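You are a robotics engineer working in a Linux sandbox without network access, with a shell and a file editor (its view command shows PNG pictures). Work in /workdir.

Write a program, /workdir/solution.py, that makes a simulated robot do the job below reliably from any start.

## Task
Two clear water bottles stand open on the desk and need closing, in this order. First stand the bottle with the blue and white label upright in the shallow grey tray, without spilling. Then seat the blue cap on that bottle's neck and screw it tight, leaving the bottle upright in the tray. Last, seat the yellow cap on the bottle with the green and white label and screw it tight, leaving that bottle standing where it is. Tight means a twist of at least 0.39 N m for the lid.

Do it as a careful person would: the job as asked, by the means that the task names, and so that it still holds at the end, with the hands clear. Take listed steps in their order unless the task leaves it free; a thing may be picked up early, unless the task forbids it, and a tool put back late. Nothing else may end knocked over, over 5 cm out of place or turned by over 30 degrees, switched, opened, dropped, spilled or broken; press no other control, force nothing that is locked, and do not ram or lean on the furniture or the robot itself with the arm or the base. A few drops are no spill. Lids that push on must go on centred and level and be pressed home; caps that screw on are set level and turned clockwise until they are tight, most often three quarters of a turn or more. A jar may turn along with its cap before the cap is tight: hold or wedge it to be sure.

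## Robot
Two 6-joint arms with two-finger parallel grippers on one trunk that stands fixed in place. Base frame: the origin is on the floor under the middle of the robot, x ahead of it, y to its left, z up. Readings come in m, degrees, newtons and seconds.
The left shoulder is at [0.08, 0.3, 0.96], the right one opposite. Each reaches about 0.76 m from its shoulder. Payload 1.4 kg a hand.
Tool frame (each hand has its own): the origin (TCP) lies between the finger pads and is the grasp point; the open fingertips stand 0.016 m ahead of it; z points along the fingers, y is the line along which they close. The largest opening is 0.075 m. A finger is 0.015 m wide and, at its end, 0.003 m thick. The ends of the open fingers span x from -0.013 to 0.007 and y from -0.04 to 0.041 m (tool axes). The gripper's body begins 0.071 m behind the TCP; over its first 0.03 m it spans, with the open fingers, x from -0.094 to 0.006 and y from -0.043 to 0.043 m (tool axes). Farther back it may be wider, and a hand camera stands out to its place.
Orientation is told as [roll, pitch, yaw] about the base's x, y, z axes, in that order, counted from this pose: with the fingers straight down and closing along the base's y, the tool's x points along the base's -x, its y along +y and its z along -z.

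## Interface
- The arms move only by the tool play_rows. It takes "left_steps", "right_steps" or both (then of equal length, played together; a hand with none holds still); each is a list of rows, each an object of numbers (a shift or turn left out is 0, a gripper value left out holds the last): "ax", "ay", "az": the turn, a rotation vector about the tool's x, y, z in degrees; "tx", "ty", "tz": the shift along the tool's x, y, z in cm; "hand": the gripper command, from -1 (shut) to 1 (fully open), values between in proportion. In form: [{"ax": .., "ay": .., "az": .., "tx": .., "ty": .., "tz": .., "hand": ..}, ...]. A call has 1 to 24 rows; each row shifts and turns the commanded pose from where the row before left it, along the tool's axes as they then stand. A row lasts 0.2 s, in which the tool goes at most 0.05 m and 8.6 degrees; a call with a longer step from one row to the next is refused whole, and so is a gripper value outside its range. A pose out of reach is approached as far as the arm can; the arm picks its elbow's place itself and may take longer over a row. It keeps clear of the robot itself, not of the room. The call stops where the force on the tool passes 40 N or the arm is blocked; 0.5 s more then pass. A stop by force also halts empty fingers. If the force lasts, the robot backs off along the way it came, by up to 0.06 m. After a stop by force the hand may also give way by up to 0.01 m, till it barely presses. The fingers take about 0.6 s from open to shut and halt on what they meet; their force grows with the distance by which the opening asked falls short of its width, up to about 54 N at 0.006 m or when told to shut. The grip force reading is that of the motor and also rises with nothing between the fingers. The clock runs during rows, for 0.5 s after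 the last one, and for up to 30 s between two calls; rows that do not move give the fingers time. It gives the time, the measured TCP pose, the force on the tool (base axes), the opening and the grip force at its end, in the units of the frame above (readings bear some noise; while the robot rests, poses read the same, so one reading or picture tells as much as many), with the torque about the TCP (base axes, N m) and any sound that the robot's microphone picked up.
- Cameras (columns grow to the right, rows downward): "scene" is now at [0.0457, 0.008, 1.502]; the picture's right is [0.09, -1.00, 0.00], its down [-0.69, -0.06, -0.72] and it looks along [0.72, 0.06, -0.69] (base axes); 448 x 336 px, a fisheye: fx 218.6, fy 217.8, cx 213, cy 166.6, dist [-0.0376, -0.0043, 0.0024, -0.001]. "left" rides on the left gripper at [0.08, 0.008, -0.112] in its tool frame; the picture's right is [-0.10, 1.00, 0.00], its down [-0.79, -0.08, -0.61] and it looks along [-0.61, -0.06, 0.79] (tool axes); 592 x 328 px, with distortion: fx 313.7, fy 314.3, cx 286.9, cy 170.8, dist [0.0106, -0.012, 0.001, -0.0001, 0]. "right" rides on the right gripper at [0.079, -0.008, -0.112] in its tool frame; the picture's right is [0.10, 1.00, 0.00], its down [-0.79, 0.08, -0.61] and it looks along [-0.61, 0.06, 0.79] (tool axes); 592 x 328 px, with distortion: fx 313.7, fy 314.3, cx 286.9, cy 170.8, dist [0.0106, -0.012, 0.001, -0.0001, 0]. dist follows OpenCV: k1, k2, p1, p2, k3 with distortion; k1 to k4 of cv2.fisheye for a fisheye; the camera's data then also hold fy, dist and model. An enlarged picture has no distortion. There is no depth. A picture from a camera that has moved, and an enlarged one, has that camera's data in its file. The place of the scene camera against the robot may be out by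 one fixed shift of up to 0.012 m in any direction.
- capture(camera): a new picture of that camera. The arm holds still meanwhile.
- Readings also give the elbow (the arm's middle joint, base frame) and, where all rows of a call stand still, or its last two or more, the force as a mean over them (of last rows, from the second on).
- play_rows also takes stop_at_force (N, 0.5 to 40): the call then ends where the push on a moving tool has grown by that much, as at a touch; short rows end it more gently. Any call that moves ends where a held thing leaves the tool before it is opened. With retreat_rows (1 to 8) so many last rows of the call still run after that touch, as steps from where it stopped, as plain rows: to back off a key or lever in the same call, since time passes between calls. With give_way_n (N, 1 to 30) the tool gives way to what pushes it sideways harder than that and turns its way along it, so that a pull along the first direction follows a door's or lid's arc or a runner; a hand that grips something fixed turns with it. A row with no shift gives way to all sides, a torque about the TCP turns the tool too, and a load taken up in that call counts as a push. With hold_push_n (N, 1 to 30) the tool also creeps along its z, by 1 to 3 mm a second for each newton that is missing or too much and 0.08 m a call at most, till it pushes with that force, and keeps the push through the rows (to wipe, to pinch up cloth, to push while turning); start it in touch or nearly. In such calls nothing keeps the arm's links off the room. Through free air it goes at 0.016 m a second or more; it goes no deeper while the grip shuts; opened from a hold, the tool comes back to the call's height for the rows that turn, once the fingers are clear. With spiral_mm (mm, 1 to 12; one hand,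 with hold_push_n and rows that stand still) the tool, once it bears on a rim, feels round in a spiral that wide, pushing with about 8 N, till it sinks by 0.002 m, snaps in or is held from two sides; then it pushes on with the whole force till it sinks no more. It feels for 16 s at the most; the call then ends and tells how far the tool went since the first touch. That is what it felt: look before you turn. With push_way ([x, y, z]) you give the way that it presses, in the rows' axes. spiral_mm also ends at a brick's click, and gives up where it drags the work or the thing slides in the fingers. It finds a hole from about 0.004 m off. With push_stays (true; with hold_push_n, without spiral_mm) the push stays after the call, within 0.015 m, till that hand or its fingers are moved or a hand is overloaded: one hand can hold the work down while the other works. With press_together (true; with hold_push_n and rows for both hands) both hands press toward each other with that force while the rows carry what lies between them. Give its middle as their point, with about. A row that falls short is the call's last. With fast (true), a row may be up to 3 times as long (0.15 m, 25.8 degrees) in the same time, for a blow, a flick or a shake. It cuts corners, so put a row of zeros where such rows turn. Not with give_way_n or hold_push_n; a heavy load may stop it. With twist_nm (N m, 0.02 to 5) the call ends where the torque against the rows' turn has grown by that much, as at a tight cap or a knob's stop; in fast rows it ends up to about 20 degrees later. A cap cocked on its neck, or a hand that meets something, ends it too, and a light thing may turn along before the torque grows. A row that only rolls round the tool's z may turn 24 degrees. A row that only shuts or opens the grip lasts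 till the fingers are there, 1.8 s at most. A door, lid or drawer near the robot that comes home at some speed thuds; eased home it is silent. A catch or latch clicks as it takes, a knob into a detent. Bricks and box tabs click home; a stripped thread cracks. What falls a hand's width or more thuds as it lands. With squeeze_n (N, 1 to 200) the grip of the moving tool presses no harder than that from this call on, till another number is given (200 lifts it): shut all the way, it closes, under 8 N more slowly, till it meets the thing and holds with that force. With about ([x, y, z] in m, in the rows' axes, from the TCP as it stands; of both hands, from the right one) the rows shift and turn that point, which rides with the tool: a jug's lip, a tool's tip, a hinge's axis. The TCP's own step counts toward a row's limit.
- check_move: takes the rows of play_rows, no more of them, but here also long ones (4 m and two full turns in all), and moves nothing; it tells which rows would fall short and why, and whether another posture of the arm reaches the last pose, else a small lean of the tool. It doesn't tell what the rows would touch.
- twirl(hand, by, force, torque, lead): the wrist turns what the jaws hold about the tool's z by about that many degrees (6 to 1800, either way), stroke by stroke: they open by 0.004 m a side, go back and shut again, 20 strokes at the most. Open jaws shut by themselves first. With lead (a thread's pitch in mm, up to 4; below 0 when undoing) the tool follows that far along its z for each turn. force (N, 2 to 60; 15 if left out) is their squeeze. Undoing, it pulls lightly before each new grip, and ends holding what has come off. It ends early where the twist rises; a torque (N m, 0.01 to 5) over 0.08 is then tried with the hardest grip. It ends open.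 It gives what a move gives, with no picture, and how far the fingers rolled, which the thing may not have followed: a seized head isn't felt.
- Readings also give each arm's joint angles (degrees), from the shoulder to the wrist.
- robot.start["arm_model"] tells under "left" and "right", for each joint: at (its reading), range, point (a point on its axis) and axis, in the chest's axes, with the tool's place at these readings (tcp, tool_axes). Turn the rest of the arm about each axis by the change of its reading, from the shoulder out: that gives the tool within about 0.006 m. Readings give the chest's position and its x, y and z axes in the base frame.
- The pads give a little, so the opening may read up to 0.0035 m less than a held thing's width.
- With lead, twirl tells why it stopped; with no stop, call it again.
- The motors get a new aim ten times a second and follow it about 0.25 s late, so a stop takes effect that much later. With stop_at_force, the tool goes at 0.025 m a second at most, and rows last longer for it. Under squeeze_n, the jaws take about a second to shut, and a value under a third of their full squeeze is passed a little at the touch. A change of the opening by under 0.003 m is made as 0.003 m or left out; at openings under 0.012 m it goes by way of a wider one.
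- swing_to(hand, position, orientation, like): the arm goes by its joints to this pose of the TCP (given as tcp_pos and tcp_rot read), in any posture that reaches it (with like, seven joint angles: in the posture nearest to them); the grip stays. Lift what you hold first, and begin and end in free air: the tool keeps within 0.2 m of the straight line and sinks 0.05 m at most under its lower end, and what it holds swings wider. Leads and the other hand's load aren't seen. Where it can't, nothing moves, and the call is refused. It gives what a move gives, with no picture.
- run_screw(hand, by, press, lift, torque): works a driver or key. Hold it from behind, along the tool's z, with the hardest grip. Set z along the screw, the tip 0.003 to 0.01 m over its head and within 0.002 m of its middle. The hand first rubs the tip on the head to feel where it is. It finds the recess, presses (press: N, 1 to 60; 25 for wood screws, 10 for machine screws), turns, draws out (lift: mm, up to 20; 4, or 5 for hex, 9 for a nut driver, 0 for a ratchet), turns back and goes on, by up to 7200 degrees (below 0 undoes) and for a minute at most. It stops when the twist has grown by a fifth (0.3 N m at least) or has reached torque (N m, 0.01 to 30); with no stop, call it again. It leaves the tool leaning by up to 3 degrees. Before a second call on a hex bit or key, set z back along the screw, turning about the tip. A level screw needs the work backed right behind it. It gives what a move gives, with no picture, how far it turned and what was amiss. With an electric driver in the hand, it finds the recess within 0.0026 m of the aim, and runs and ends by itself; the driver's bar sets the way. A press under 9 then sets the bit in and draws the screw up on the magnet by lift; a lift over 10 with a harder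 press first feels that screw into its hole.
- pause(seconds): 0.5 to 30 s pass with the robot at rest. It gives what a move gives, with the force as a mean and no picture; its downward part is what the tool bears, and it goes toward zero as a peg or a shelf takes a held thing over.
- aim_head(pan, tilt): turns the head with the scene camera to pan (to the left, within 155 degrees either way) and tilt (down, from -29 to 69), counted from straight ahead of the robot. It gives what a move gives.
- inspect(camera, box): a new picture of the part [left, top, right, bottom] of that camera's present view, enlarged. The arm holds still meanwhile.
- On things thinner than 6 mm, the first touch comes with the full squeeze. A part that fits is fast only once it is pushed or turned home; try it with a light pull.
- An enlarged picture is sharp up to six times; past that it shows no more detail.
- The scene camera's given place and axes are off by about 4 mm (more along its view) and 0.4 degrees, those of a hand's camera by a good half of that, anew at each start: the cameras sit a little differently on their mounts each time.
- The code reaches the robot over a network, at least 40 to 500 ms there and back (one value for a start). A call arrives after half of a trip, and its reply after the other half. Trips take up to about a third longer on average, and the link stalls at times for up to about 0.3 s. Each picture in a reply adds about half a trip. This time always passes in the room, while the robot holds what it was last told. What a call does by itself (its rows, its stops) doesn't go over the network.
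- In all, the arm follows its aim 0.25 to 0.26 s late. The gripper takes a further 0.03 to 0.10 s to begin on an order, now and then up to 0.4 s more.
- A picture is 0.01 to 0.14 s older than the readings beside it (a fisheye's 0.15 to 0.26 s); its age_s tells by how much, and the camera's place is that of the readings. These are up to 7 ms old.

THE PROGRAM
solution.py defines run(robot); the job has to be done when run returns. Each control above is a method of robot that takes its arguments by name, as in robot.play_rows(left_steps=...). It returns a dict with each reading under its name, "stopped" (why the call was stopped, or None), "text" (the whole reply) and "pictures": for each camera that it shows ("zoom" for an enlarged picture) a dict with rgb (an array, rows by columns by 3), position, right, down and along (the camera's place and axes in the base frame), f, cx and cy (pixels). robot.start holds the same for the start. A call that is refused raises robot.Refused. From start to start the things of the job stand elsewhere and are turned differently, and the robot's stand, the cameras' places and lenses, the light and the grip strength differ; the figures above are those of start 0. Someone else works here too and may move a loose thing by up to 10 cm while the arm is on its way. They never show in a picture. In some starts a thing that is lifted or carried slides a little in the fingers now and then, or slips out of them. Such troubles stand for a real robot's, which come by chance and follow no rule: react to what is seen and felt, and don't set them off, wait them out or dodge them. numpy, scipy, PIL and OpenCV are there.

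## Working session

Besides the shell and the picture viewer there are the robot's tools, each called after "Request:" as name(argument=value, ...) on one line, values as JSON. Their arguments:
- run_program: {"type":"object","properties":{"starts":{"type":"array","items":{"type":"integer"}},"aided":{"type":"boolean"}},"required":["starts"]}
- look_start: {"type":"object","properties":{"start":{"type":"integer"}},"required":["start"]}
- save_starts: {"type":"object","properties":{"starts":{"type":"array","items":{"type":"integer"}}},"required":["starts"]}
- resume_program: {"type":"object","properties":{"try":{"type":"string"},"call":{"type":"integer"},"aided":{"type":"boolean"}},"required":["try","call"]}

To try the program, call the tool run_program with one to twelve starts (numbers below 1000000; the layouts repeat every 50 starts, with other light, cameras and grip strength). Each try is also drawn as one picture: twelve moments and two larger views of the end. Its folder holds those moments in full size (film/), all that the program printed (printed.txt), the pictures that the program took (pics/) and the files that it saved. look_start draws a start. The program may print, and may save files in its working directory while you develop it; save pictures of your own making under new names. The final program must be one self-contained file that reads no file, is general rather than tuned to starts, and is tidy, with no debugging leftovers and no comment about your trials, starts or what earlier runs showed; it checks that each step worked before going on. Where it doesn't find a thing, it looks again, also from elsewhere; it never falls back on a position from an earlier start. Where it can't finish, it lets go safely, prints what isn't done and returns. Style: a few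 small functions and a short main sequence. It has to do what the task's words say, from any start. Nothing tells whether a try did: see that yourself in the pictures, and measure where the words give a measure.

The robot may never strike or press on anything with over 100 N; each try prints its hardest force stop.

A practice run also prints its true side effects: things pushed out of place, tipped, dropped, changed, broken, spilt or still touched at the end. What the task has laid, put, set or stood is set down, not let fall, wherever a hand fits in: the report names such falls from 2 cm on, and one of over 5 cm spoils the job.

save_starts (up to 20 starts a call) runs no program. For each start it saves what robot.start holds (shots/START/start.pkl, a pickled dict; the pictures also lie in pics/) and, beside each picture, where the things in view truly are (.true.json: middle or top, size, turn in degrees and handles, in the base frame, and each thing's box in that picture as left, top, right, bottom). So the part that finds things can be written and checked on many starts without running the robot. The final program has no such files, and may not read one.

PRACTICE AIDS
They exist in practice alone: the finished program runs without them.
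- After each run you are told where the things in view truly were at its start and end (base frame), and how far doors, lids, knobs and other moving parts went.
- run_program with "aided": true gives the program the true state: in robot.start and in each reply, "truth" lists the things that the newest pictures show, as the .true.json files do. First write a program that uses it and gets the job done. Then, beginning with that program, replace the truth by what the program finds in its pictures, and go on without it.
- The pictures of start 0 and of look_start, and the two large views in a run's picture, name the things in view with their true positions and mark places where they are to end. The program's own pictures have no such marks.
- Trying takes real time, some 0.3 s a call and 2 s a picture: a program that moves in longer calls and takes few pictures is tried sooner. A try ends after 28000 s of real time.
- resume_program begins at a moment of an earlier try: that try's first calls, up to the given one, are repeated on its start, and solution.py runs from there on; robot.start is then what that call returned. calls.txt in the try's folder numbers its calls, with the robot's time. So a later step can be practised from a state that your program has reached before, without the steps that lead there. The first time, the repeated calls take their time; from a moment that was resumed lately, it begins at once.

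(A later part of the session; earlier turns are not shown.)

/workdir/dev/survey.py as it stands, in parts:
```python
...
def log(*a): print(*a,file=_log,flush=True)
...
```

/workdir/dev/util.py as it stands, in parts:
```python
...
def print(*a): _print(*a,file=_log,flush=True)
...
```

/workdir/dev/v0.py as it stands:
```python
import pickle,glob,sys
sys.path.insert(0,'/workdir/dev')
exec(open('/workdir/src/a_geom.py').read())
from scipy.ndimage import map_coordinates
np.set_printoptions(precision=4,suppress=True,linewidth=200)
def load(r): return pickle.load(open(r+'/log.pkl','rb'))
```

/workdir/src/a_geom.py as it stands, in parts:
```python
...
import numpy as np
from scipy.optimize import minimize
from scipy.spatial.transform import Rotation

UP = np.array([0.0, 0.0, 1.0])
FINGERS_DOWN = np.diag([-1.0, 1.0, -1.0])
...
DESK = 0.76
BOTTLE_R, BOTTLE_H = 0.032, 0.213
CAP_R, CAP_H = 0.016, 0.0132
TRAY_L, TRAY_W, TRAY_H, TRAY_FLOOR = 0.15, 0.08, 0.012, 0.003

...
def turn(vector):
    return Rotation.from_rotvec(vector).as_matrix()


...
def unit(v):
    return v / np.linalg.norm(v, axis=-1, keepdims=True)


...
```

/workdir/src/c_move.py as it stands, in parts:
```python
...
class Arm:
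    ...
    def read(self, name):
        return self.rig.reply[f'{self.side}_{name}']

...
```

View /workdir/m.png

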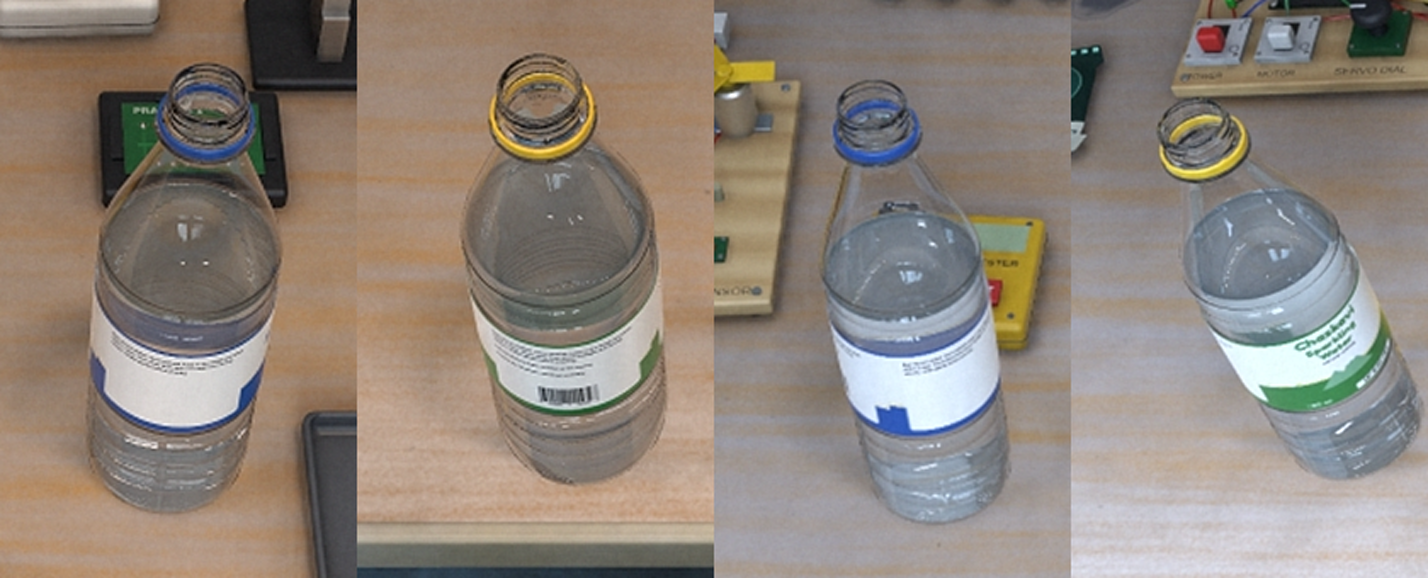

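```bash
cd /workdir && cat > dev/v2.py <<'E'
exec(open('/workdir/dev/v0.py').read())
class View:
    def __init__(self, picture):
        self.rgb=picture['rgb']
        self.position = np.array(picture['position'], float)
        u,_,vt=np.linalg.svd(np.array([picture[k] for k in ('right', 'down', 'along')], float).T); self.axes=u@vt
        self.f, self.centre = picture['f'], np.array([picture['cx'], picture['cy']])
        r, g, b = cv2.split(cv2.GaussianBlur(picture['rgb'].astype(np.float32), (0, 0), 0.7))
        total = r + g + b + 90
        self.maps = {'blue': (b - r) / total, 'yellow': (np.minimum(r, g) - b) / total, 'green': (g - np.maximum(r, b)) / total,
                     'white': 0.3 * np.log(np.minimum(np.minimum(r, g), b) + 30)}
    def pixels(self, points):
        p = (points - self.position) @ self.axes
        return self.centre + self.f * p[..., :2] / p[..., 2:]
    def sample(self, name, points):
        return map_coordinates(self.maps[name], np.moveaxis(self.pixels(points), -1, 0)[::-1], order=1, cval=np.nan)
def arc(r,z,a0=-65,a1=65,n=14):
    a=np.radians(np.linspace(a0,a1,n)); return np.c_[r*np.cos(a),r*np.sin(a),np.full(n,z)]
def sides(r,z0,z1,n=4,a=84):
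    return np.vstack([arc(r,z,-a,a,2) for z in np.linspace(z0,z1,n)])
def frame(view,p,up):
    s=unit(np.cross(up,view.position-p)); return np.stack([np.cross(s,up),s,np.broadcast_to(up,s.shape)],axis=-2)
def score(view,model,p,up=UP):
    F=frame(view,p,up); tot=0
    for name,a,b in model:
        c=view.sample(name,p[...,None,:]+a@F)-view.sample(name,p[...,None,:]+b@F)
        tot=tot+np.tanh(np.nan_to_num(c)/.2).mean(-1)
    return tot/len(model)
def bottle(lab,ring,D,s):
    zb,zt,r0,r1,rr=D; R=.032; t=min(s,.0015)
    return [(lab,arc(R,zb+s),arc(R,zb-s)),('white',arc(R,zt-s),arc(R,zt+t)),('white',sides(R-s,zt-.025,zt-.003),sides(R+s,zt-.025,zt-.003)),
       (ring,np.vstack([arc(rr,r0+t,n=8),arc(rr,r1-t,n=8),sides(rr-t,r0+.001,r1-.001,2,88)]),np.vstack([arc(rr,r0-s,n=8),arc(rr,r1+s,n=8),sides(rr+s,r0+.001,r1-.001,2,88)]))]
def fit(view,mk,p,up,reaches,tilt=True):
    for s in reaches:
        m=mk(s); piv=p+.1*up
        def un(x): u=unit(up+np.r_[x[3:5],0]*10) if tilt else up; return piv+x[:3]-.1*u,u
        n=5 if tilt else 3
        r=minimize(lambda x:-score(view,m,*un(x)),np.zeros(n),method='Nelder-Mead',options=dict(initial_simplex=np.vstack([np.zeros(n),np.eye(n)*s*1.5]),xatol=5e-5,fatol=1e-4))
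        p,up=un(r.x)
    return p,up,-r.fun
def draw(view,model,p,up,sc=1):
    im=cv2.resize(view.rgb[:,:,::-1],None,fx=sc,fy=sc,interpolation=cv2.INTER_CUBIC); F=frame(view,p,up)
    for _,a,b in model:
        for q in view.pixels(p+(a+b)/2@F): cv2.circle(im,tuple(np.round((q+.5)*sc-.5).astype(int).tolist()),1,(0,0,255),-1)
    return im
def truefoot(e,k): return np.r_[sorted([t['centre'][:2] for t in e['truth'] if t['name']=='water bottle'],key=lambda p:p[1])[k],DESK]
E
cat > dev/v3.py <<'E'
exec(open('/workdir/dev/v2.py').read())
# z profiles from scene zooms
for r in sorted(glob.glob('runs/010*')):
    L=load(r)
    for k,(t,lab,ring) in enumerate([('zblue','blue','blue'),('zgreen','green','yellow')]):
        e=[e for e in L if e['tag']==t][0]; v=View(e['pic']); p=truefoot(L[0],k)
        best=[]
        for name,R,zs in ((lab,.032,np.arange(.04,.09,.0005)),('white',.032,np.arange(.1,.14,.0005)),(ring,.015,np.arange(.17,.22,.0005))):
            bb=None
            for dy in np.arange(-.015,.015,.001):
                P=p+[0,dy,0]; F=frame(v,P,UP)
                pr=np.array([np.nanmean(v.sample(name,P+arc(R,z)@F)) for z in zs])
                d=pr[3:]-pr[:-3]; 
                if name=='white': d=-d
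                i=d.argmax()
                if bb is None or d[i]>bb[0]: bb=(d[i],dy*1000,1000*(zs[i]+.00075))
            best+=list(bb)
        print(r[-7:],t,np.round(best,2),'dz',round(best[5]-best[2],1),round(best[8]-best[2],1))
E
python3 dev/v3.py
```

```text
_start1 zblue [  0.09  -3.    62.25   0.09  -3.   110.25   0.11  -4.   197.25] dz 48.0 135.0
_start1 zgreen [  0.04  -4.    62.75   0.09  -4.   111.25   0.06  -4.   197.25] dz 48.5 134.5
start12 zblue [  0.07   2.    73.75   0.11   2.   120.75   0.11   2.   206.75] dz 47.0 133.0
start12 zgreen [  0.03   1.    73.75   0.08   1.   121.25   0.07   2.   205.75] dz 47.5 132.0
start25 zblue [  0.06  -1.    74.75   0.09  -1.   122.75   0.11  -1.   208.75] dz 48.0 134.0
start25 zgreen [  0.03  -2.    74.25   0.08  -2.   122.25   0.07  -1.   207.75] dz 48.0 133.5
_start4 zblue [  0.08   2.    60.75   0.11   2.   109.25   0.11   2.   197.75] dz 48.5 137.0
_start4 zgreen [  0.03   9.    58.25   0.09   5.   108.75   0.08   5.   196.75] dz 50.5 138.5
_start5 zblue [  0.05  -2.    72.25   0.08  -2.   119.25   0.12  -2.   204.75] dz 47.0 132.5
_start5 zgreen [  0.03  -2.    72.75   0.08  -2.   120.75   0.08  -2.   205.25] dz 48.0 132.5
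_start7 zblue [  0.07   1.    74.75   0.09   1.   122.25   0.11   1.   208.75] dz 47.5 134.0
_start7 zgreen [  0.03   1.    74.75   0.09   1.   121.75   0.07   1.   207.25] dz 47.0 132.5
```

```bash
cd /workdir && cat > dev/v4.py <<'E'
exec(open('/workdir/dev/v2.py').read())
D=np.array([.065,.113,.195,.1985,.015]); items=[]
for r in sorted(glob.glob('runs/010*')):
    L=load(r)
    for k,(t,lab,ring) in enumerate([('zpreblue','blue','blue'),('zpregreen','green','yellow')]):
        e=[e for e in L if e['tag']==t][0]; v=View(e['pic']); p=truefoot(L[0],k)
        g=np.stack(np.meshgrid(*[np.arange(-.021,.0211,.003)]*3),-1).reshape(-1,3)
        sc=score(v,bottle(lab,ring,D,.003)[:3],p+g); p0=p+g[sc.argmax()]
        q,u,s=fit(v,lambda s:bottle(lab,ring,D,s)[:3],p0,UP,(.003,.0015))
        q,u,s=fit(v,lambda s:bottle(lab,ring,D,s),q,u,(.003,.0015,.0008))
        items.append([v,lab,ring,q,u,p,r[-7:]+t])
for it in range(4):
    def tot(x): return -sum(score(v,bottle(lab,ring,D+np.r_[0,x],.0008),q,u) for v,lab,ring,q,u,*_ in items)
    D=D+np.r_[0,minimize(tot,np.zeros(4),method='Nelder-Mead',options=dict(initial_simplex=np.vstack([np.zeros(4),np.eye(4)*.002]),xatol=2e-5)).x]
    for i in items: i[3],i[4],s=fit(i[0],lambda s:bottle(i[1],i[2],D,s),i[3],i[4],(.0015,.0008))
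    print(D,tot(np.zeros(4)))
ims=[]
for v,lab,ring,q,u,p,n in items:
    print(n,1000*(q+.1*u-p-.1*UP),np.degrees(u[:2]),[round(float(score(v,[m],q,u)),2) for m in bottle(lab,ring,D,.001)])
    c=v.pixels(q+.13*u).astype(int); im=draw(v,bottle(lab,ring,D,.001),q,u,1); x=int(np.clip(c[0]-100,0,392)); ims.append(im[:,x:x+200])
cv2.imwrite('m.png',np.vstack([np.hstack(ims[:6]),np.hstack(ims[6:])]))
E
python3 dev/v4.py
```

```text
[0.065  0.1129 0.1952 0.1984 0.015 ] -4.998335
[0.065  0.1127 0.1952 0.1984 0.0151] -5.0764613
[0.065  0.1126 0.1949 0.198  0.0155] -5.1208363
[0.065  0.1125 0.1949 0.198  0.0155] -5.1501226
_start1zpreblue [-3.8109 -0.4465  3.1427] [-0.0575  3.5215] [0.58, 0.61, 0.5, 0.06]
_start1zpregreen [-7.6695  2.6081 12.3402] [-0.2992 -0.3977] [0.47, 0.68, 0.6, -0.0]
start12zpreblue [-15.9057  -2.4296  17.0036] [-4.6308  0.9979] [0.57, 0.68, 0.79, 0.1]
start12zpregreen [-17.214   -0.6647  21.361 ] [-2.7454 -0.4928] [0.48, 0.72, 0.86, 0.05]
start25zpreblue [ 3.6364 -2.2398 -5.5202] [-2.8509  0.6659] [0.68, 0.58, 0.5, 0.3]
start25zpregreen [ 0.4349 -3.5434 -3.0195] [-2.3422  1.1207] [0.25, 0.51, 0.48, 0.26]
_start4zpreblue [  2.4512  -3.1049 -13.2172] [-1.1795 -0.0423] [0.75, 0.72, 0.55, 0.44]
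_start4zpregreen [  4.6769  -4.5334 -17.7397] [ 7.7831 12.2204] [0.21, 0.33, 0.8, 0.03]
_start5zpreblue [-1.2387  1.8548 -3.4115] [ 0.7848 -1.538 ] [0.53, 0.57, 0.44, 0.33]
_start5zpregreen [-1.6537  0.5636  7.1839] [ 1.1877 -2.0499] [0.58, 0.54, 0.31, 0.02]
_start7zpreblue [ 14.3145  -2.8967 -20.4897] [2.8751 5.1896] [0.71, 0.64, 0.56, 0.05]
_start7zpregreen [ 13.1956  -3.0801 -16.6517] [2.3387 6.2873] [0.32, 0.64, 0.87, 0.04]
```

View /workdir/m.png

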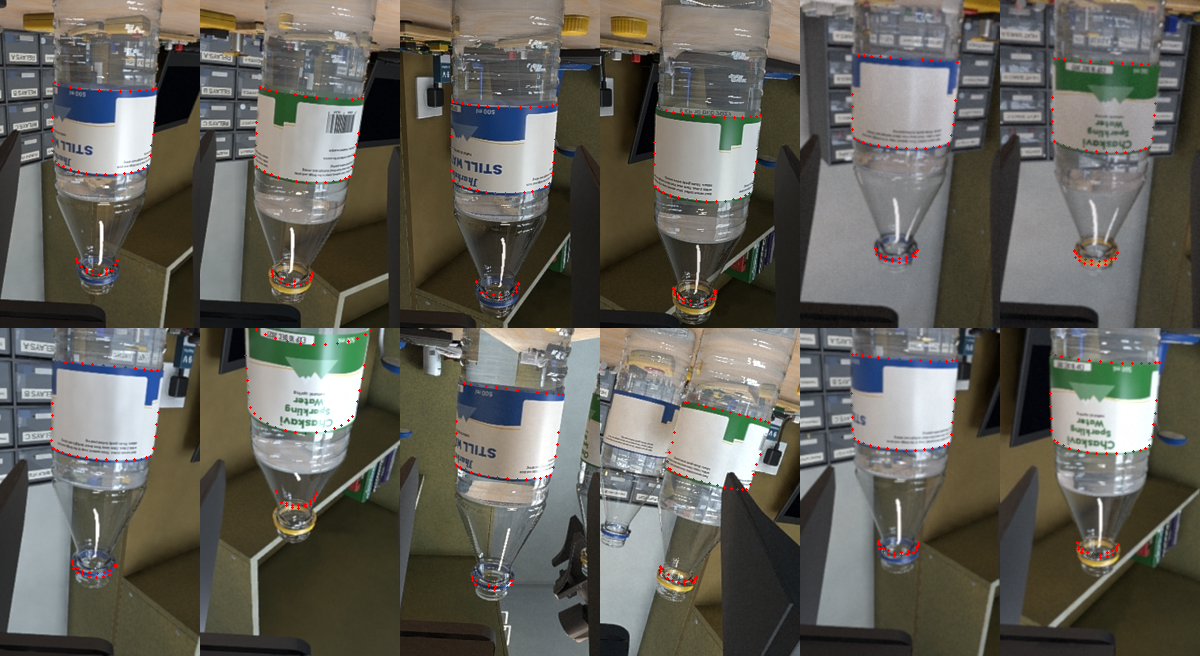

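```bash
cd /workdir && cat > dev/v4.py <<'E'
exec(open('/workdir/dev/v2.py').read())
D=np.array([.061,.1085,.195,.1985,.0155]); items=[]
for r in sorted(glob.glob('runs/010*')):
    L=load(r)
    for k,(t,lab,ring) in enumerate([('zpreblue','blue','blue'),('zpregreen','green','yellow')]):
        e=[e for e in L if e['tag']==t][0]; v=View(e['pic']); p=truefoot(L[0],k)
        g=np.stack(np.meshgrid(*[np.arange(-.03,.0301,.003)]*3),-1).reshape(-1,3)
        sc=score(v,bottle(lab,ring,D,.003)[:3],p+g); p0=p+g[sc.argmax()]
        q,u,s=fit(v,lambda s:bottle(lab,ring,D,s)[:3],p0,UP,(.003,.0015,.0008))
        # tilt scan with the ring
        best=None
        for a in np.radians(np.arange(-4,4.1,.5)):
          for b in np.radians(np.arange(-4,4.1,.5)):
            uu=unit(u+[a,b,0]); qq=q+.085*(u-uu); s=score(v,bottle(lab,ring,D,.0015),qq,uu)
            if best is None or s>best[0]: best=s,qq,uu
        q1,u1,s=fit(v,lambda s:bottle(lab,ring,D,s),best[1],best[2],(.0015,.0008))
        items.append([v,lab,ring,q1,u1,p,r[-7:]+t,u])
ims=[]
for v,lab,ring,q,u,p,n,u0 in items:
    print(n,np.round(1000*(q+.1*u-p-.1*UP),1),np.degrees(u[:2]).round(1),np.degrees(u0[:2]).round(1),[round(float(score(v,[m],q,u)),2) for m in bottle(lab,ring,D,.001)])
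    c=v.pixels(q+.195*u).astype(int); im=draw(v,bottle(lab,ring,D,.001),q,u,3); im=cv2.copyMakeBorder(im,100,100,100,100,0); ims.append(im[3*c[1]:3*c[1]+200,3*c[0]:3*c[0]+200])
cv2.imwrite('m.png',np.vstack([np.hstack(ims[:6]),np.hstack(ims[6:])]))
E
python3 dev/v4.py
```

```text
_start1zpreblue [-2.2  2.6  9.9] [-3.   0.8] [0.1 3.6] [0.58, 0.68, 0.39, 0.43]
_start1zpregreen [-7.5  2.7 17.2] [-1.6 -1.6] [-1.5 -1.6] [0.47, 0.7, 0.62, 0.22]
start12zpreblue [-15.9  -1.5  22.3] [-5.6 -0.9] [-4.5  1. ] [0.56, 0.71, 0.74, 0.45]
start12zpregreen [-17.    0.4  26.9] [-4.4 -2.5] [-4.1 -2.1] [0.5, 0.74, 0.85, 0.22]
start25zpreblue [ 3.2 -2.5 -3. ] [-0.   2.2] [-1.3  2. ] [0.69, 0.58, 0.5, 0.29]
start25zpregreen [-0.5 -3.8  1.4] [-4.   0.4] [-2.3  0.8] [0.25, 0.48, 0.5, -0.0]
_start4zpreblue [  2.4  -3.  -10.6] [1.3 1.8] [-0.7  0.9] [0.77, 0.75, 0.5, 0.44]
_start4zpregreen [13.8 15.1  1.1] [-2.9  1.8] [0.2 8. ] [0.29, 0.56, 0.46, 0.03]
_start5zpreblue [-1.2  2.1 -0.5] [0.3 1.3] [0.3 1. ] [0.57, 0.6, 0.41, 0.31]
_start5zpregreen [-2.4 -0.  12. ] [-0.5 -3.3] [ 1.2 -1.7] [0.59, 0.54, 0.31, 0.31]
_start7zpreblue [ 14.6  -2.4 -15.7] [1.4 4.2] [0.9 4.1] [0.72, 0.67, 0.56, 0.39]
_start7zpregreen [ 13.7  -2.4 -11.6] [1.6 4.3] [0.9 3.7] [0.36, 0.66, 0.85, 0.17]
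```

View /workdir/m.png

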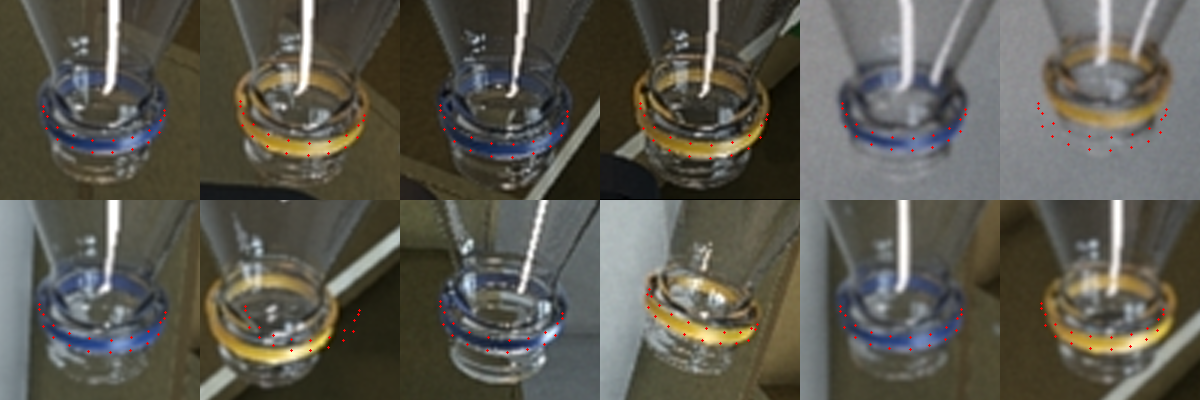

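```bash
cd /workdir && cat > src/d_see.py <<'E'


# ---------------------------------------------------------------- seeing

class View:
    """An undistorted picture with its camera, as maps of how blue, yellow, green or white it is."""

    def __init__(self, picture):
        self.position = np.array(picture['position'], float)
        self.axes = Rotation.from_matrix(np.array([picture[k] for k in ('right', 'down', 'along')]).T).as_matrix()
        self.f, self.centre = picture['f'], np.array([picture['cx'], picture['cy']])
        r, g, b = cv2.split(cv2.GaussianBlur(picture['rgb'].astype(np.float32), (0, 0), 0.7))
        total = r + g + b + 90
        self.maps = {'blue': 5 * (b - r) / total,
                     'yellow': 6 * (np.minimum(r, g) - b) / total,
                     'green': 10 * (g - np.maximum(r, b)) / total,
                     'white': 1.5 * np.log(np.minimum(np.minimum(r, g), b) + 30),
                     'warm': 10 * (r - b) / total + 0.7 * np.log(total)}

    def pixels(self, points):
        p = (points - self.position) @ self.axes
        return self.centre + self.f * p[..., :2] / np.maximum(p[..., 2:], 1e-3)

    def sample(self, tone, points):
        return map_coordinates(self.maps[tone], np.moveaxis(self.pixels(points), -1, 0)[::-1], order=1, cval=np.nan)


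# A shape is a list of edges (tone, points just inside, points just outside), `reach` off the true edge.
# Round shapes are told in axes that point towards the camera, sideways and up.

def arc(radius, height, first=-65, last=65, count=12):
    a = np.radians(np.linspace(first, last, count))
    return np.c_[radius * np.cos(a), radius * np.sin(a), np.full(count, height)]


def flanks(radius, low, high, count=4):
    return np.vstack([arc(radius, z, -84, 84, 2) for z in np.linspace(low, high, count)])


def cap_shape(tone, reach):
    top, side = CAP_H / 2, CAP_H / 2 - 0.002
    return [(tone, arc(CAP_R - reach, reach - top), arc(CAP_R + reach, -reach - top)),
            (tone, arc(CAP_FACE_R - reach, top - reach, 120, 240), arc(CAP_FACE_R + reach, top + reach, 120, 240)),
            (tone, flanks(CAP_R - reach, -side, side), flanks(CAP_R + reach, -side, side))]


def ring_shape(tone, reach):
    inward, top = min(reach, RING_H / 2), RING_H / 2
    return [(tone, arc(RING_R, inward - top, -75, 75), arc(RING_R + reach, -reach - top, -75, 75)),
            (tone, arc(RING_TOP_R + inward / 2, top - inward), arc(RING_TOP_R - reach / 2, top + reach)),
            (tone, flanks(RING_R - inward, -top / 2, top / 2, 2), flanks(RING_R + reach, -top / 2, top / 2, 2))]


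def label_shape(tone, reach):
    low, high = -LABEL_H / 2, LABEL_H / 2
    return [(tone, arc(BOTTLE_R, low + reach), arc(BOTTLE_R, low - reach)),
            ('white', arc(BOTTLE_R, high - reach), arc(BOTTLE_R, high + reach)),
            ('white', flanks(BOTTLE_R - reach, 0, high - 0.003), flanks(BOTTLE_R + reach, 0, high - 0.003))]


def bottle_shape(tones, reach):
    rise = (RING_Z - LABEL_Z) * UP
    return label_shape(tones[0], reach) + [(t, a + rise, b + rise) for t, a, b in ring_shape(tones[1], reach)[:2]]


def match(view, shape, places, ups):
    """Per place and edge of the shape: how well the picture shows that edge there (-1 to 1)."""
    side = unit(np.cross(ups, view.position - places))
    axes = np.stack([np.cross(side, ups), side, np.broadcast_to(ups, side.shape)], axis=1)
    edges = [view.sample(tone, places[:, None] + a @ axes) - view.sample(tone, places[:, None] + b @ axes)
             for tone, a, b in shape]
    return np.column_stack([np.tanh(np.nan_to_num(edge)).mean(axis=1) for edge in edges])


def evolve(score, spread, reaches):
    """Offsets within ±spread that score best, by differential evolution with ever finer edges."""
    rng = np.random.default_rng(0)
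    crowd = rng.uniform(-1, 1, (4000, len(spread))) * spread
    for reach in np.repeat(reaches, 6):
        best = crowd[np.argsort(-score(crowd, reach))[:50]]
        a, b, c = best[rng.integers(len(best), size=(3, 350))]
        young = a + (b - c) * rng.uniform(0, 0.8, (350, 1)) + rng.normal(0, 0.15 * reach, a.shape)
        crowd = np.vstack([best, np.clip(young, -spread, spread)])
    return crowd[0]


def fit(view, shape, place, spread, tilt=0.0, reaches=(0.003, 0.0015, 0.0008), lever=0.03):
    """Where near a place, and tilted by up to so many degrees, a round shape is: middle, axis and quality."""
    def poses(x):
        return place + x[:, :3], unit(UP + np.c_[x[:, 3:], np.zeros(len(x))] / lever)

    def score(x, reach):
        return match(view, shape(reach), *poses(x)).mean(axis=1)

    best = evolve(score, np.r_[np.broadcast_to(spread, 3), [lever * np.radians(tilt)] * 2], reaches)[None]
    middle, up = poses(best)
    return middle[0], up[0], match(view, shape(reaches[-1]), middle, up)[0]
E
python3 - <<'E'
import re
s=open('/workdir/src/a_geom.py').read()
s=s.replace("from scipy.optimize import minimize\n","from scipy.ndimage import map_coordinates\n")
s=s.replace("CAP_R, CAP_H = 0.016, 0.0132\n","LABEL_Z, LABEL_H = 0.085, 0.0475\nRING_Z, RING_H, RING_R, RING_TOP_R = 0.197, 0.0035, 0.0155, 0.0145\nCAP_R, CAP_FACE_R, CAP_H = 0.016, 0.015, 0.0132\n")
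open('/workdir/src/a_geom.py','w').write(s)
E
cat > dev/v0.py <<'E'
import pickle,glob,sys,time
from functools import partial
from scipy.optimize import minimize
sys.path.insert(0,'/workdir/dev')
for f in ('a_geom','b_arm','d_see'): exec(open(f'/workdir/src/{f}.py').read())
np.set_printoptions(precision=4,suppress=True,linewidth=200)
def load(r): return pickle.load(open(r+'/log.pkl','rb'))
def tagged(L,t): return [e for e in L if e['tag']==t]
def truefoot(e,k): return np.r_[sorted([t['centre'][:2] for t in e['truth'] if t['name']=='water bottle'],key=lambda p:p[1])[k],DESK]
def near(e,name,p): return min([t for t in e['truth'] if t['name']==name and 'centre' in t],key=lambda t:np.linalg.norm(np.array(t['centre'])-p))
def readpose(r,h): return np.array(r[h+'_tcp_pos']),Rotation.from_euler('xyz',r[h+'_tcp_rot'],degrees=True).as_matrix()@FINGERS_DOWN
def draw(pic,items,sc=1):
    view=View(pic); im=cv2.resize(pic['rgb'][:,:,::-1],None,fx=sc,fy=sc,interpolation=cv2.INTER_CUBIC)
    for shape,p,up in items:
        s=unit(np.cross(up,view.position-p)); F=np.array([np.cross(s,up),s,up])
        for _,a,b in shape:
            for q in view.pixels(p+(a+b)/2@F): cv2.circle(im,tuple(np.round((q+.5)*sc-.5).astype(int).tolist()),1,(0,0,255),-1)
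    return im
def crop(im,c,w,h):
    im=cv2.copyMakeBorder(im,h,h,w,w,0); x,y=np.clip(np.round(c).astype(int),0,[im.shape[1]-2*w,im.shape[0]-2*h]); return im[y+h//2:y+h//2+h,x+w//2:x+w//2+w]
def sheet(ims,cols,out='m.png'):
    h=max(i.shape[0] for i in ims);w=max(i.shape[1] for i in ims)
    W=np.zeros((h*((len(ims)+cols-1)//cols),w*cols,3),np.uint8)
    for k,i in enumerate(ims): W[h*(k//cols):h*(k//cols)+i.shape[0],w*(k%cols):w*(k%cols)+i.shape[1]]=i
    cv2.imwrite('/workdir/'+out,W)
E
cat > dev/v5.py <<'E'
exec(open('/workdir/dev/v0.py').read())
ims=[]
for r in sorted(glob.glob('runs/010*')):
    L=load(r)
    for k,(t,tones) in enumerate([('zpreblue',('blue','blue')),('zpregreen',('green','yellow'))]):
        e=tagged(L,t)[0]; v=View(e['pic']); p=truefoot(L[0],k)+LABEL_Z*UP
        t0=time.time(); q,u,s=fit(v,partial(bottle_shape,tones),p,.035,8,lever=.06); t0=time.time()-t0
        q2,u2,s2=fit(v,partial(label_shape,tones[0]),p,.035,8,lever=.06)
        print(r[-7:],t,np.round(1000*(q-p),1),np.degrees(u[:2]).round(1),s.round(2),'|',np.round(1000*(q2-p),1),np.degrees(u2[:2]).round(1),round(t0,2))
        ims.append(crop(draw(e['pic'],[(bottle_shape(tones,.001),q,u)]),v.pixels(q+.04*u),200,328))
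sheet(ims,6)
E
python3 dev/v5.py
```

```text
_start1 zpreblue [-1.  3. 10.] [-3.2  0.7] [0.55 0.64 0.39 0.21 0.22] | [-0.5  4.3 10.8] [-4.5  0.4] 0.11
_start1 zpregreen [-7.2  3.  17. ] [-1.6 -1.7] [0.71 0.67 0.56 0.14 0.12] | [-7.2  3.1 16.9] [-1.4 -1.5] 0.11
start12 zpreblue [-14.4  -1.2  22.2] [-5.6 -1.1] [0.51 0.71 0.71 0.23 0.21] | [-14.6  -1.8  21.5] [-5.1 -0. ] 0.1
start12 zpregreen [-15.8   0.9  26.6] [-3.9 -2.6] [0.72 0.71 0.81 0.12 0.16] | [-15.7   1.3  26.9] [-4.2 -2.7] 0.1
start25 zpreblue [ 3.2 -3.1 -3.2] [-0.1  2. ] [0.61 0.54 0.44 0.17 0.15] | [ 3.7 -2.6 -2.8] [-0.9  2.2] 0.1
start25 zpregreen [-0.3 -4.  -0.6] [0.6 1.7] [0.36 0.48 0.43 0.13 0.14] | [-0.  -4.   0.1] [-1.1  0.9] 0.1
_start4 zpreblue [  2.5  -3.1 -10.6] [1.  1.6] [0.72 0.73 0.46 0.25 0.24] | [  2.4  -3.3 -10.2] [-0.1  1.1] 0.1
_start4 zpregreen [ 5.  -4.  -9.2] [1.4 1.5] [0.36 0.6  0.74 0.03 0.1 ] | [ 5.2 -3.7 -8.8] [0.8 1.1] 0.1
_start5 zpreblue [-1.2  1.6 -0.8] [0.4 1.3] [0.51 0.59 0.4  0.18 0.17] | [-1.2  1.8 -0.7] [0.4 1.2] 0.1
_start5 zpregreen [-2.5  0.7 11.8] [-0.4 -3.4] [0.82 0.53 0.28 0.25 0.24] | [-2.9  0.5 11.5] [-0. -3.] 0.1
_start7 zpreblue [ 14.5  -3.1 -15.8] [1.3 4. ] [0.66 0.64 0.49 0.19 0.19] | [ 14.3  -3.2 -15.8] [1.2 4.1] 0.12
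_start7 zpregreen [ 13.8  -2.7 -11.5] [1. 4.] [0.51 0.6  0.77 0.12 0.12] | [ 13.9  -2.8 -11.5] [1.2 3.9] 0.1
```

```bash
cd /workdir && cat > dev/v6.py <<'E'
exec(open('/workdir/dev/v0.py').read())
ims=[]; items=[]
for r in sorted(glob.glob('runs/010*')):
    L=load(r); neck=truefoot(L[0],1)
    for e in tagged(L,'zhover'):
        v=View(e['pic']); p,A=readpose(e['read'],'left'); t=near(e,'lid',p); nk=np.r_[near(e,'water bottle',neck+.1*UP)['centre'][:2],DESK]
        c,cu,cs=fit(v,partial(cap_shape,'yellow'),p+A@[-.001,0,.012],.012,10,(.002,.001,.0005,.0003))
        g,gu,gs=fit(v,partial(ring_shape,'yellow'),c-.036*UP,.014,10,(.002,.001,.0005,.0003))
        items.append([v,c,cu,g,gu])
        up=unit(cu+gu); Rr=turn(np.cross(up,UP)); h=unit(np.r_[A[:2,2],0]); F=np.array([h,np.cross(UP,h),UP])
        d=F@Rr@(c-g); dt=F@(np.array(t['centre'])-nk-RING_Z*UP)
        print(r[-7:],'tool',(1000*(c-p)@A).round(1),'est',(1000*d).round(1),'err',(1000*(d-dt)).round(1),'cup',np.degrees(F@cu)[:2].round(1),'rup',np.degrees(F@gu)[:2].round(1),t['tilt'],cs.round(2),gs.round(2))
        ims.append(crop(draw(e['pic'],[(cap_shape('yellow',.0003),c,cu),(ring_shape('yellow',.0003),g,gu)]),v.pixels((c+g)/2),210,290))
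sheet(ims[::3]+ims[2::3],6)
names=['CAP_FACE_R','CAP_H','RING_H','RING_TOP_R']
def tot(x):
    globals().update(zip(names,x))
    return -sum(match(v,cap_shape('yellow',.0003),c[None],cu[None]).mean()+match(v,ring_shape('yellow',.0003),g[None],gu[None]).mean() for v,c,cu,g,gu in items)
x=np.array([globals()[n] for n in names]); print(tot(x))
r=minimize(tot,x,method='Nelder-Mead',options=dict(initial_simplex=x+np.vstack([np.zeros(4),np.eye(4)*.0005]),xatol=2e-5)); print(r.x,r.fun)
E
python3 dev/v6.py
```

```text
_start1 tool [-5.2 -0.8 23.4] est [ 1.9 -1.2 29.9] err [ 0.8 -0.3 -2.1] cup [1.6 0.6] rup [6.7 1.4] 0 [0.76 0.46 0.35] [0.54 0.59 0.54]
_start1 tool [-8.1 -1.  27.5] est [ 9.6  0.3 28.3] err [ 8.2  0.6 -4.7] cup [-0.9  0.8] rup [5.9 1.6] 1 [0.69 0.37 0.26] [0.57 0.58 0.61]
_start1 tool [-6.4 -1.2 24.9] est [10.2  1.1 27.1] err [ 6.6  0.6 -4.9] cup [0.2 0.2] rup [5.6 1.1] 2 [0.75 0.51 0.18] [0.54 0.55 0.52]
start12 tool [-7.3 -0.7 22.7] est [ 3.1  6.6 22. ] err [ 0.1  1.  -2. ] cup [ 0.6 -2.1] rup [ 5.9 -2.4] 4 [0.72 0.58 0.42] [0.55 0.59 0.46]
start12 tool [-8.1 -1.1 24.2] est [ 2.5  4.4 22.1] err [ 1.9 -0.1 -0.9] cup [ 0.7 -2.6] rup [ 7.4 -0.7] 4 [0.77 0.33 0.4 ] [0.55 0.55 0.45]
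start12 tool [-8.6 -1.  23.6] est [ 2.5  0.7 22.1] err [ 3.4 -1.4 -2.9] cup [ 0.3 -2.2] rup [ 4.5 -3. ] 3 [0.72 0.57 0.24] [0.56 0.59 0.48]
start25 tool [-6.5  0.3 23.4] est [-0.1 11.5 21.5] err [-4.6  2.8 -2.5] cup [-1.1 -2.7] rup [ 5.1 -2.3] 5 [0.67 0.53 0.38] [0.56 0.6  0.46]
start25 tool [-8.1 -0.6 25.5] est [-5.   2.9 22.2] err [-2.8  0.6 -1.8] cup [-1.5 -4. ] rup [ 7.8 -3.9] 3 [0.75 0.49 0.27] [0.52 0.51 0.4 ]
start25 tool [-8.1 -1.  25.8] est [-1.1 -0.3 22. ] err [ 0.3  0.  -1. ] cup [-1.8 -2.6] rup [ 5.7 -1.7] 1 [0.69 0.53 0.26] [0.57 0.52 0.39]
_start4 tool [-0.1 -4.  16.9] est [ 1.8  0.3 22.7] err [ 4.9 -0.5 -4.3] cup [-2.   3.7] rup [3.9 1.9] 2 [0.77 0.47 0.48] [0.58 0.59 0.55]
_start4 tool [ 0.8 -3.8 15.4] est [-1.9 -0.6 26.2] err [ 1.1  0.3 -2.8] cup [-1.   1.6] rup [5.4 2. ] 0 [0.65 0.65 0.53] [0.57 0.59 0.62]
_start4 tool [ 0.1 -3.4 16.3] est [-4.5 -1.5 24.5] err [-3.2  0.3  0.5] cup [-0.2  1.9] rup [ 7.7 -2.3] 2 [0.69 0.32 0.46] [0.56 0.51 0.42]
_start5 tool [-8.3 -0.3 22.6] est [ 3.7 -6.1 37.3] err [ 1.3 -0.2 -1.7] cup [3.8 0.6] rup [8.3 0.5] 1 [0.78 0.52 0.38] [0.62 0.65 0.59]
_start5 tool [-9.7 -0.4 25. ] est [11.3 -4.9 33.7] err [ 6.6  0.5 -5.3] cup [3.1 0.6] rup [5.3 1.5] 1 [0.71 0.38 0.27] [0.61 0.65 0.67]
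_start5 tool [-8.7 -1.4 22.8] est [ 2.8 -1.5 38.6] err [-3.5 -0.6  0.6] cup [4.2 1.7] rup [9.5 5.5] 3 [0.67 0.44 0.2 ] [0.55 0.59 0.45]
_start7 tool [-4.6  3.  19.6] est [ 9.9 -0.2 22. ] err [ 7.1 -0.7 -7. ] cup [ 1.3 -1.7] rup [-2.2 -2.6] 1 [0.74 0.47 0.35] [0.52 0.61 0.79]
_start7 tool [-7.3  2.8 22.7] est [ 9.2  0.4 23.9] err [ 7.2  0.5 -4.1] cup [-4.2 -3.4] rup [ 4.4 -4.1] 0 [0.63 0.21 0.38] [0.6  0.61 0.61]
_start7 tool [-7.   2.9 22.4] est [ 2.7 -0.5 30.3] err [ 2.3  0.4 -1.7] cup [-0.4 -3. ] rup [ 7.5 -3.8] 1 [0.75 0.47 0.35] [0.56 0.63 0.4 ]
-19.127167
[0.0149 0.0131 0.0037 0.0143] -19.42337417602539
```

View /workdir/m.png

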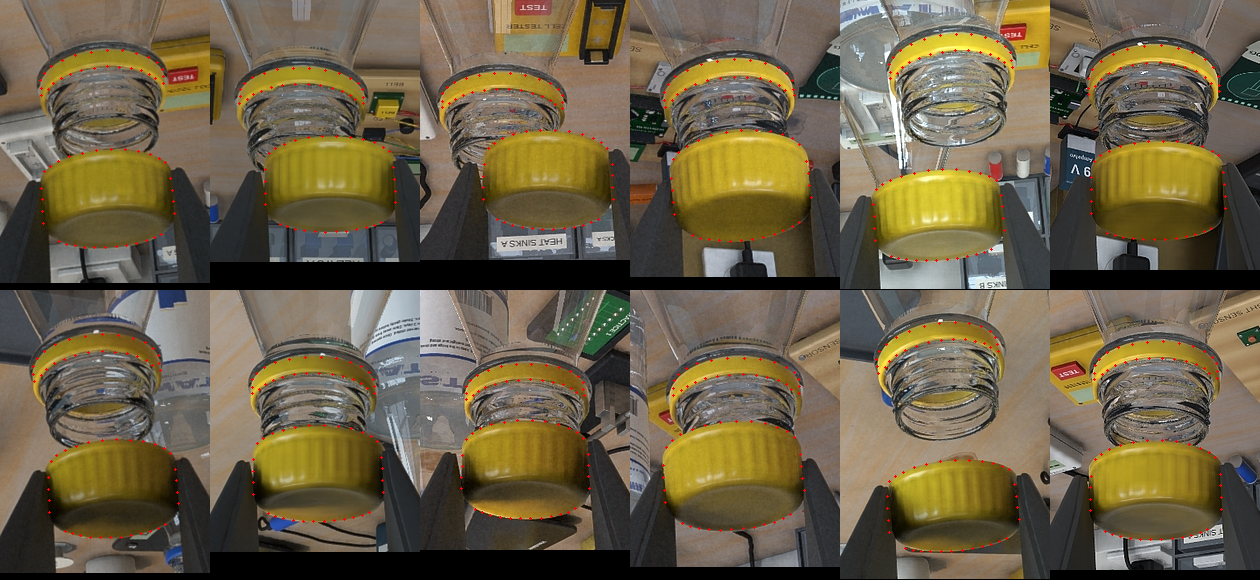

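```bash
cd /workdir && cat > dev/v7.py <<'E'
exec(open('/workdir/dev/v0.py').read())
ims=[];ims2=[]
for r,k in (('runs/010_start1',2),('runs/010_start5',2),('runs/010_start7',1)):
    L=load(r); e=tagged(L,'zhover')[k]
    v=View(e['pic']); p,A=readpose(e['read'],'left')
    c,cu,cs=fit(v,partial(cap_shape,'yellow'),p+A@[-.001,0,.012],.012,10,(.002,.001,.0005,.0003))
    im=e['pic']['rgb']; R,G,B=cv2.split(cv2.GaussianBlur(im.astype(np.float32),(0,0),.7))
    m=np.clip((np.minimum(R,G)-B)/(R+G+B+15)*500+40,0,255).astype(np.uint8)
    c=v.pixels(c)-[0,55]
    ims.append(cv2.resize(crop((255*(im[:,:,::-1]/255)**.6).astype(np.uint8),c,180,230),None,fx=2.5,fy=2.5,interpolation=cv2.INTER_CUBIC))
    ims2.append(cv2.resize(crop(cv2.cvtColor(m,8),c,180,230),None,fx=2.5,fy=2.5,interpolation=cv2.INTER_CUBIC))
sheet(ims+ims2,3)
E
python3 dev/v7.py
```

```text
(no output)
```

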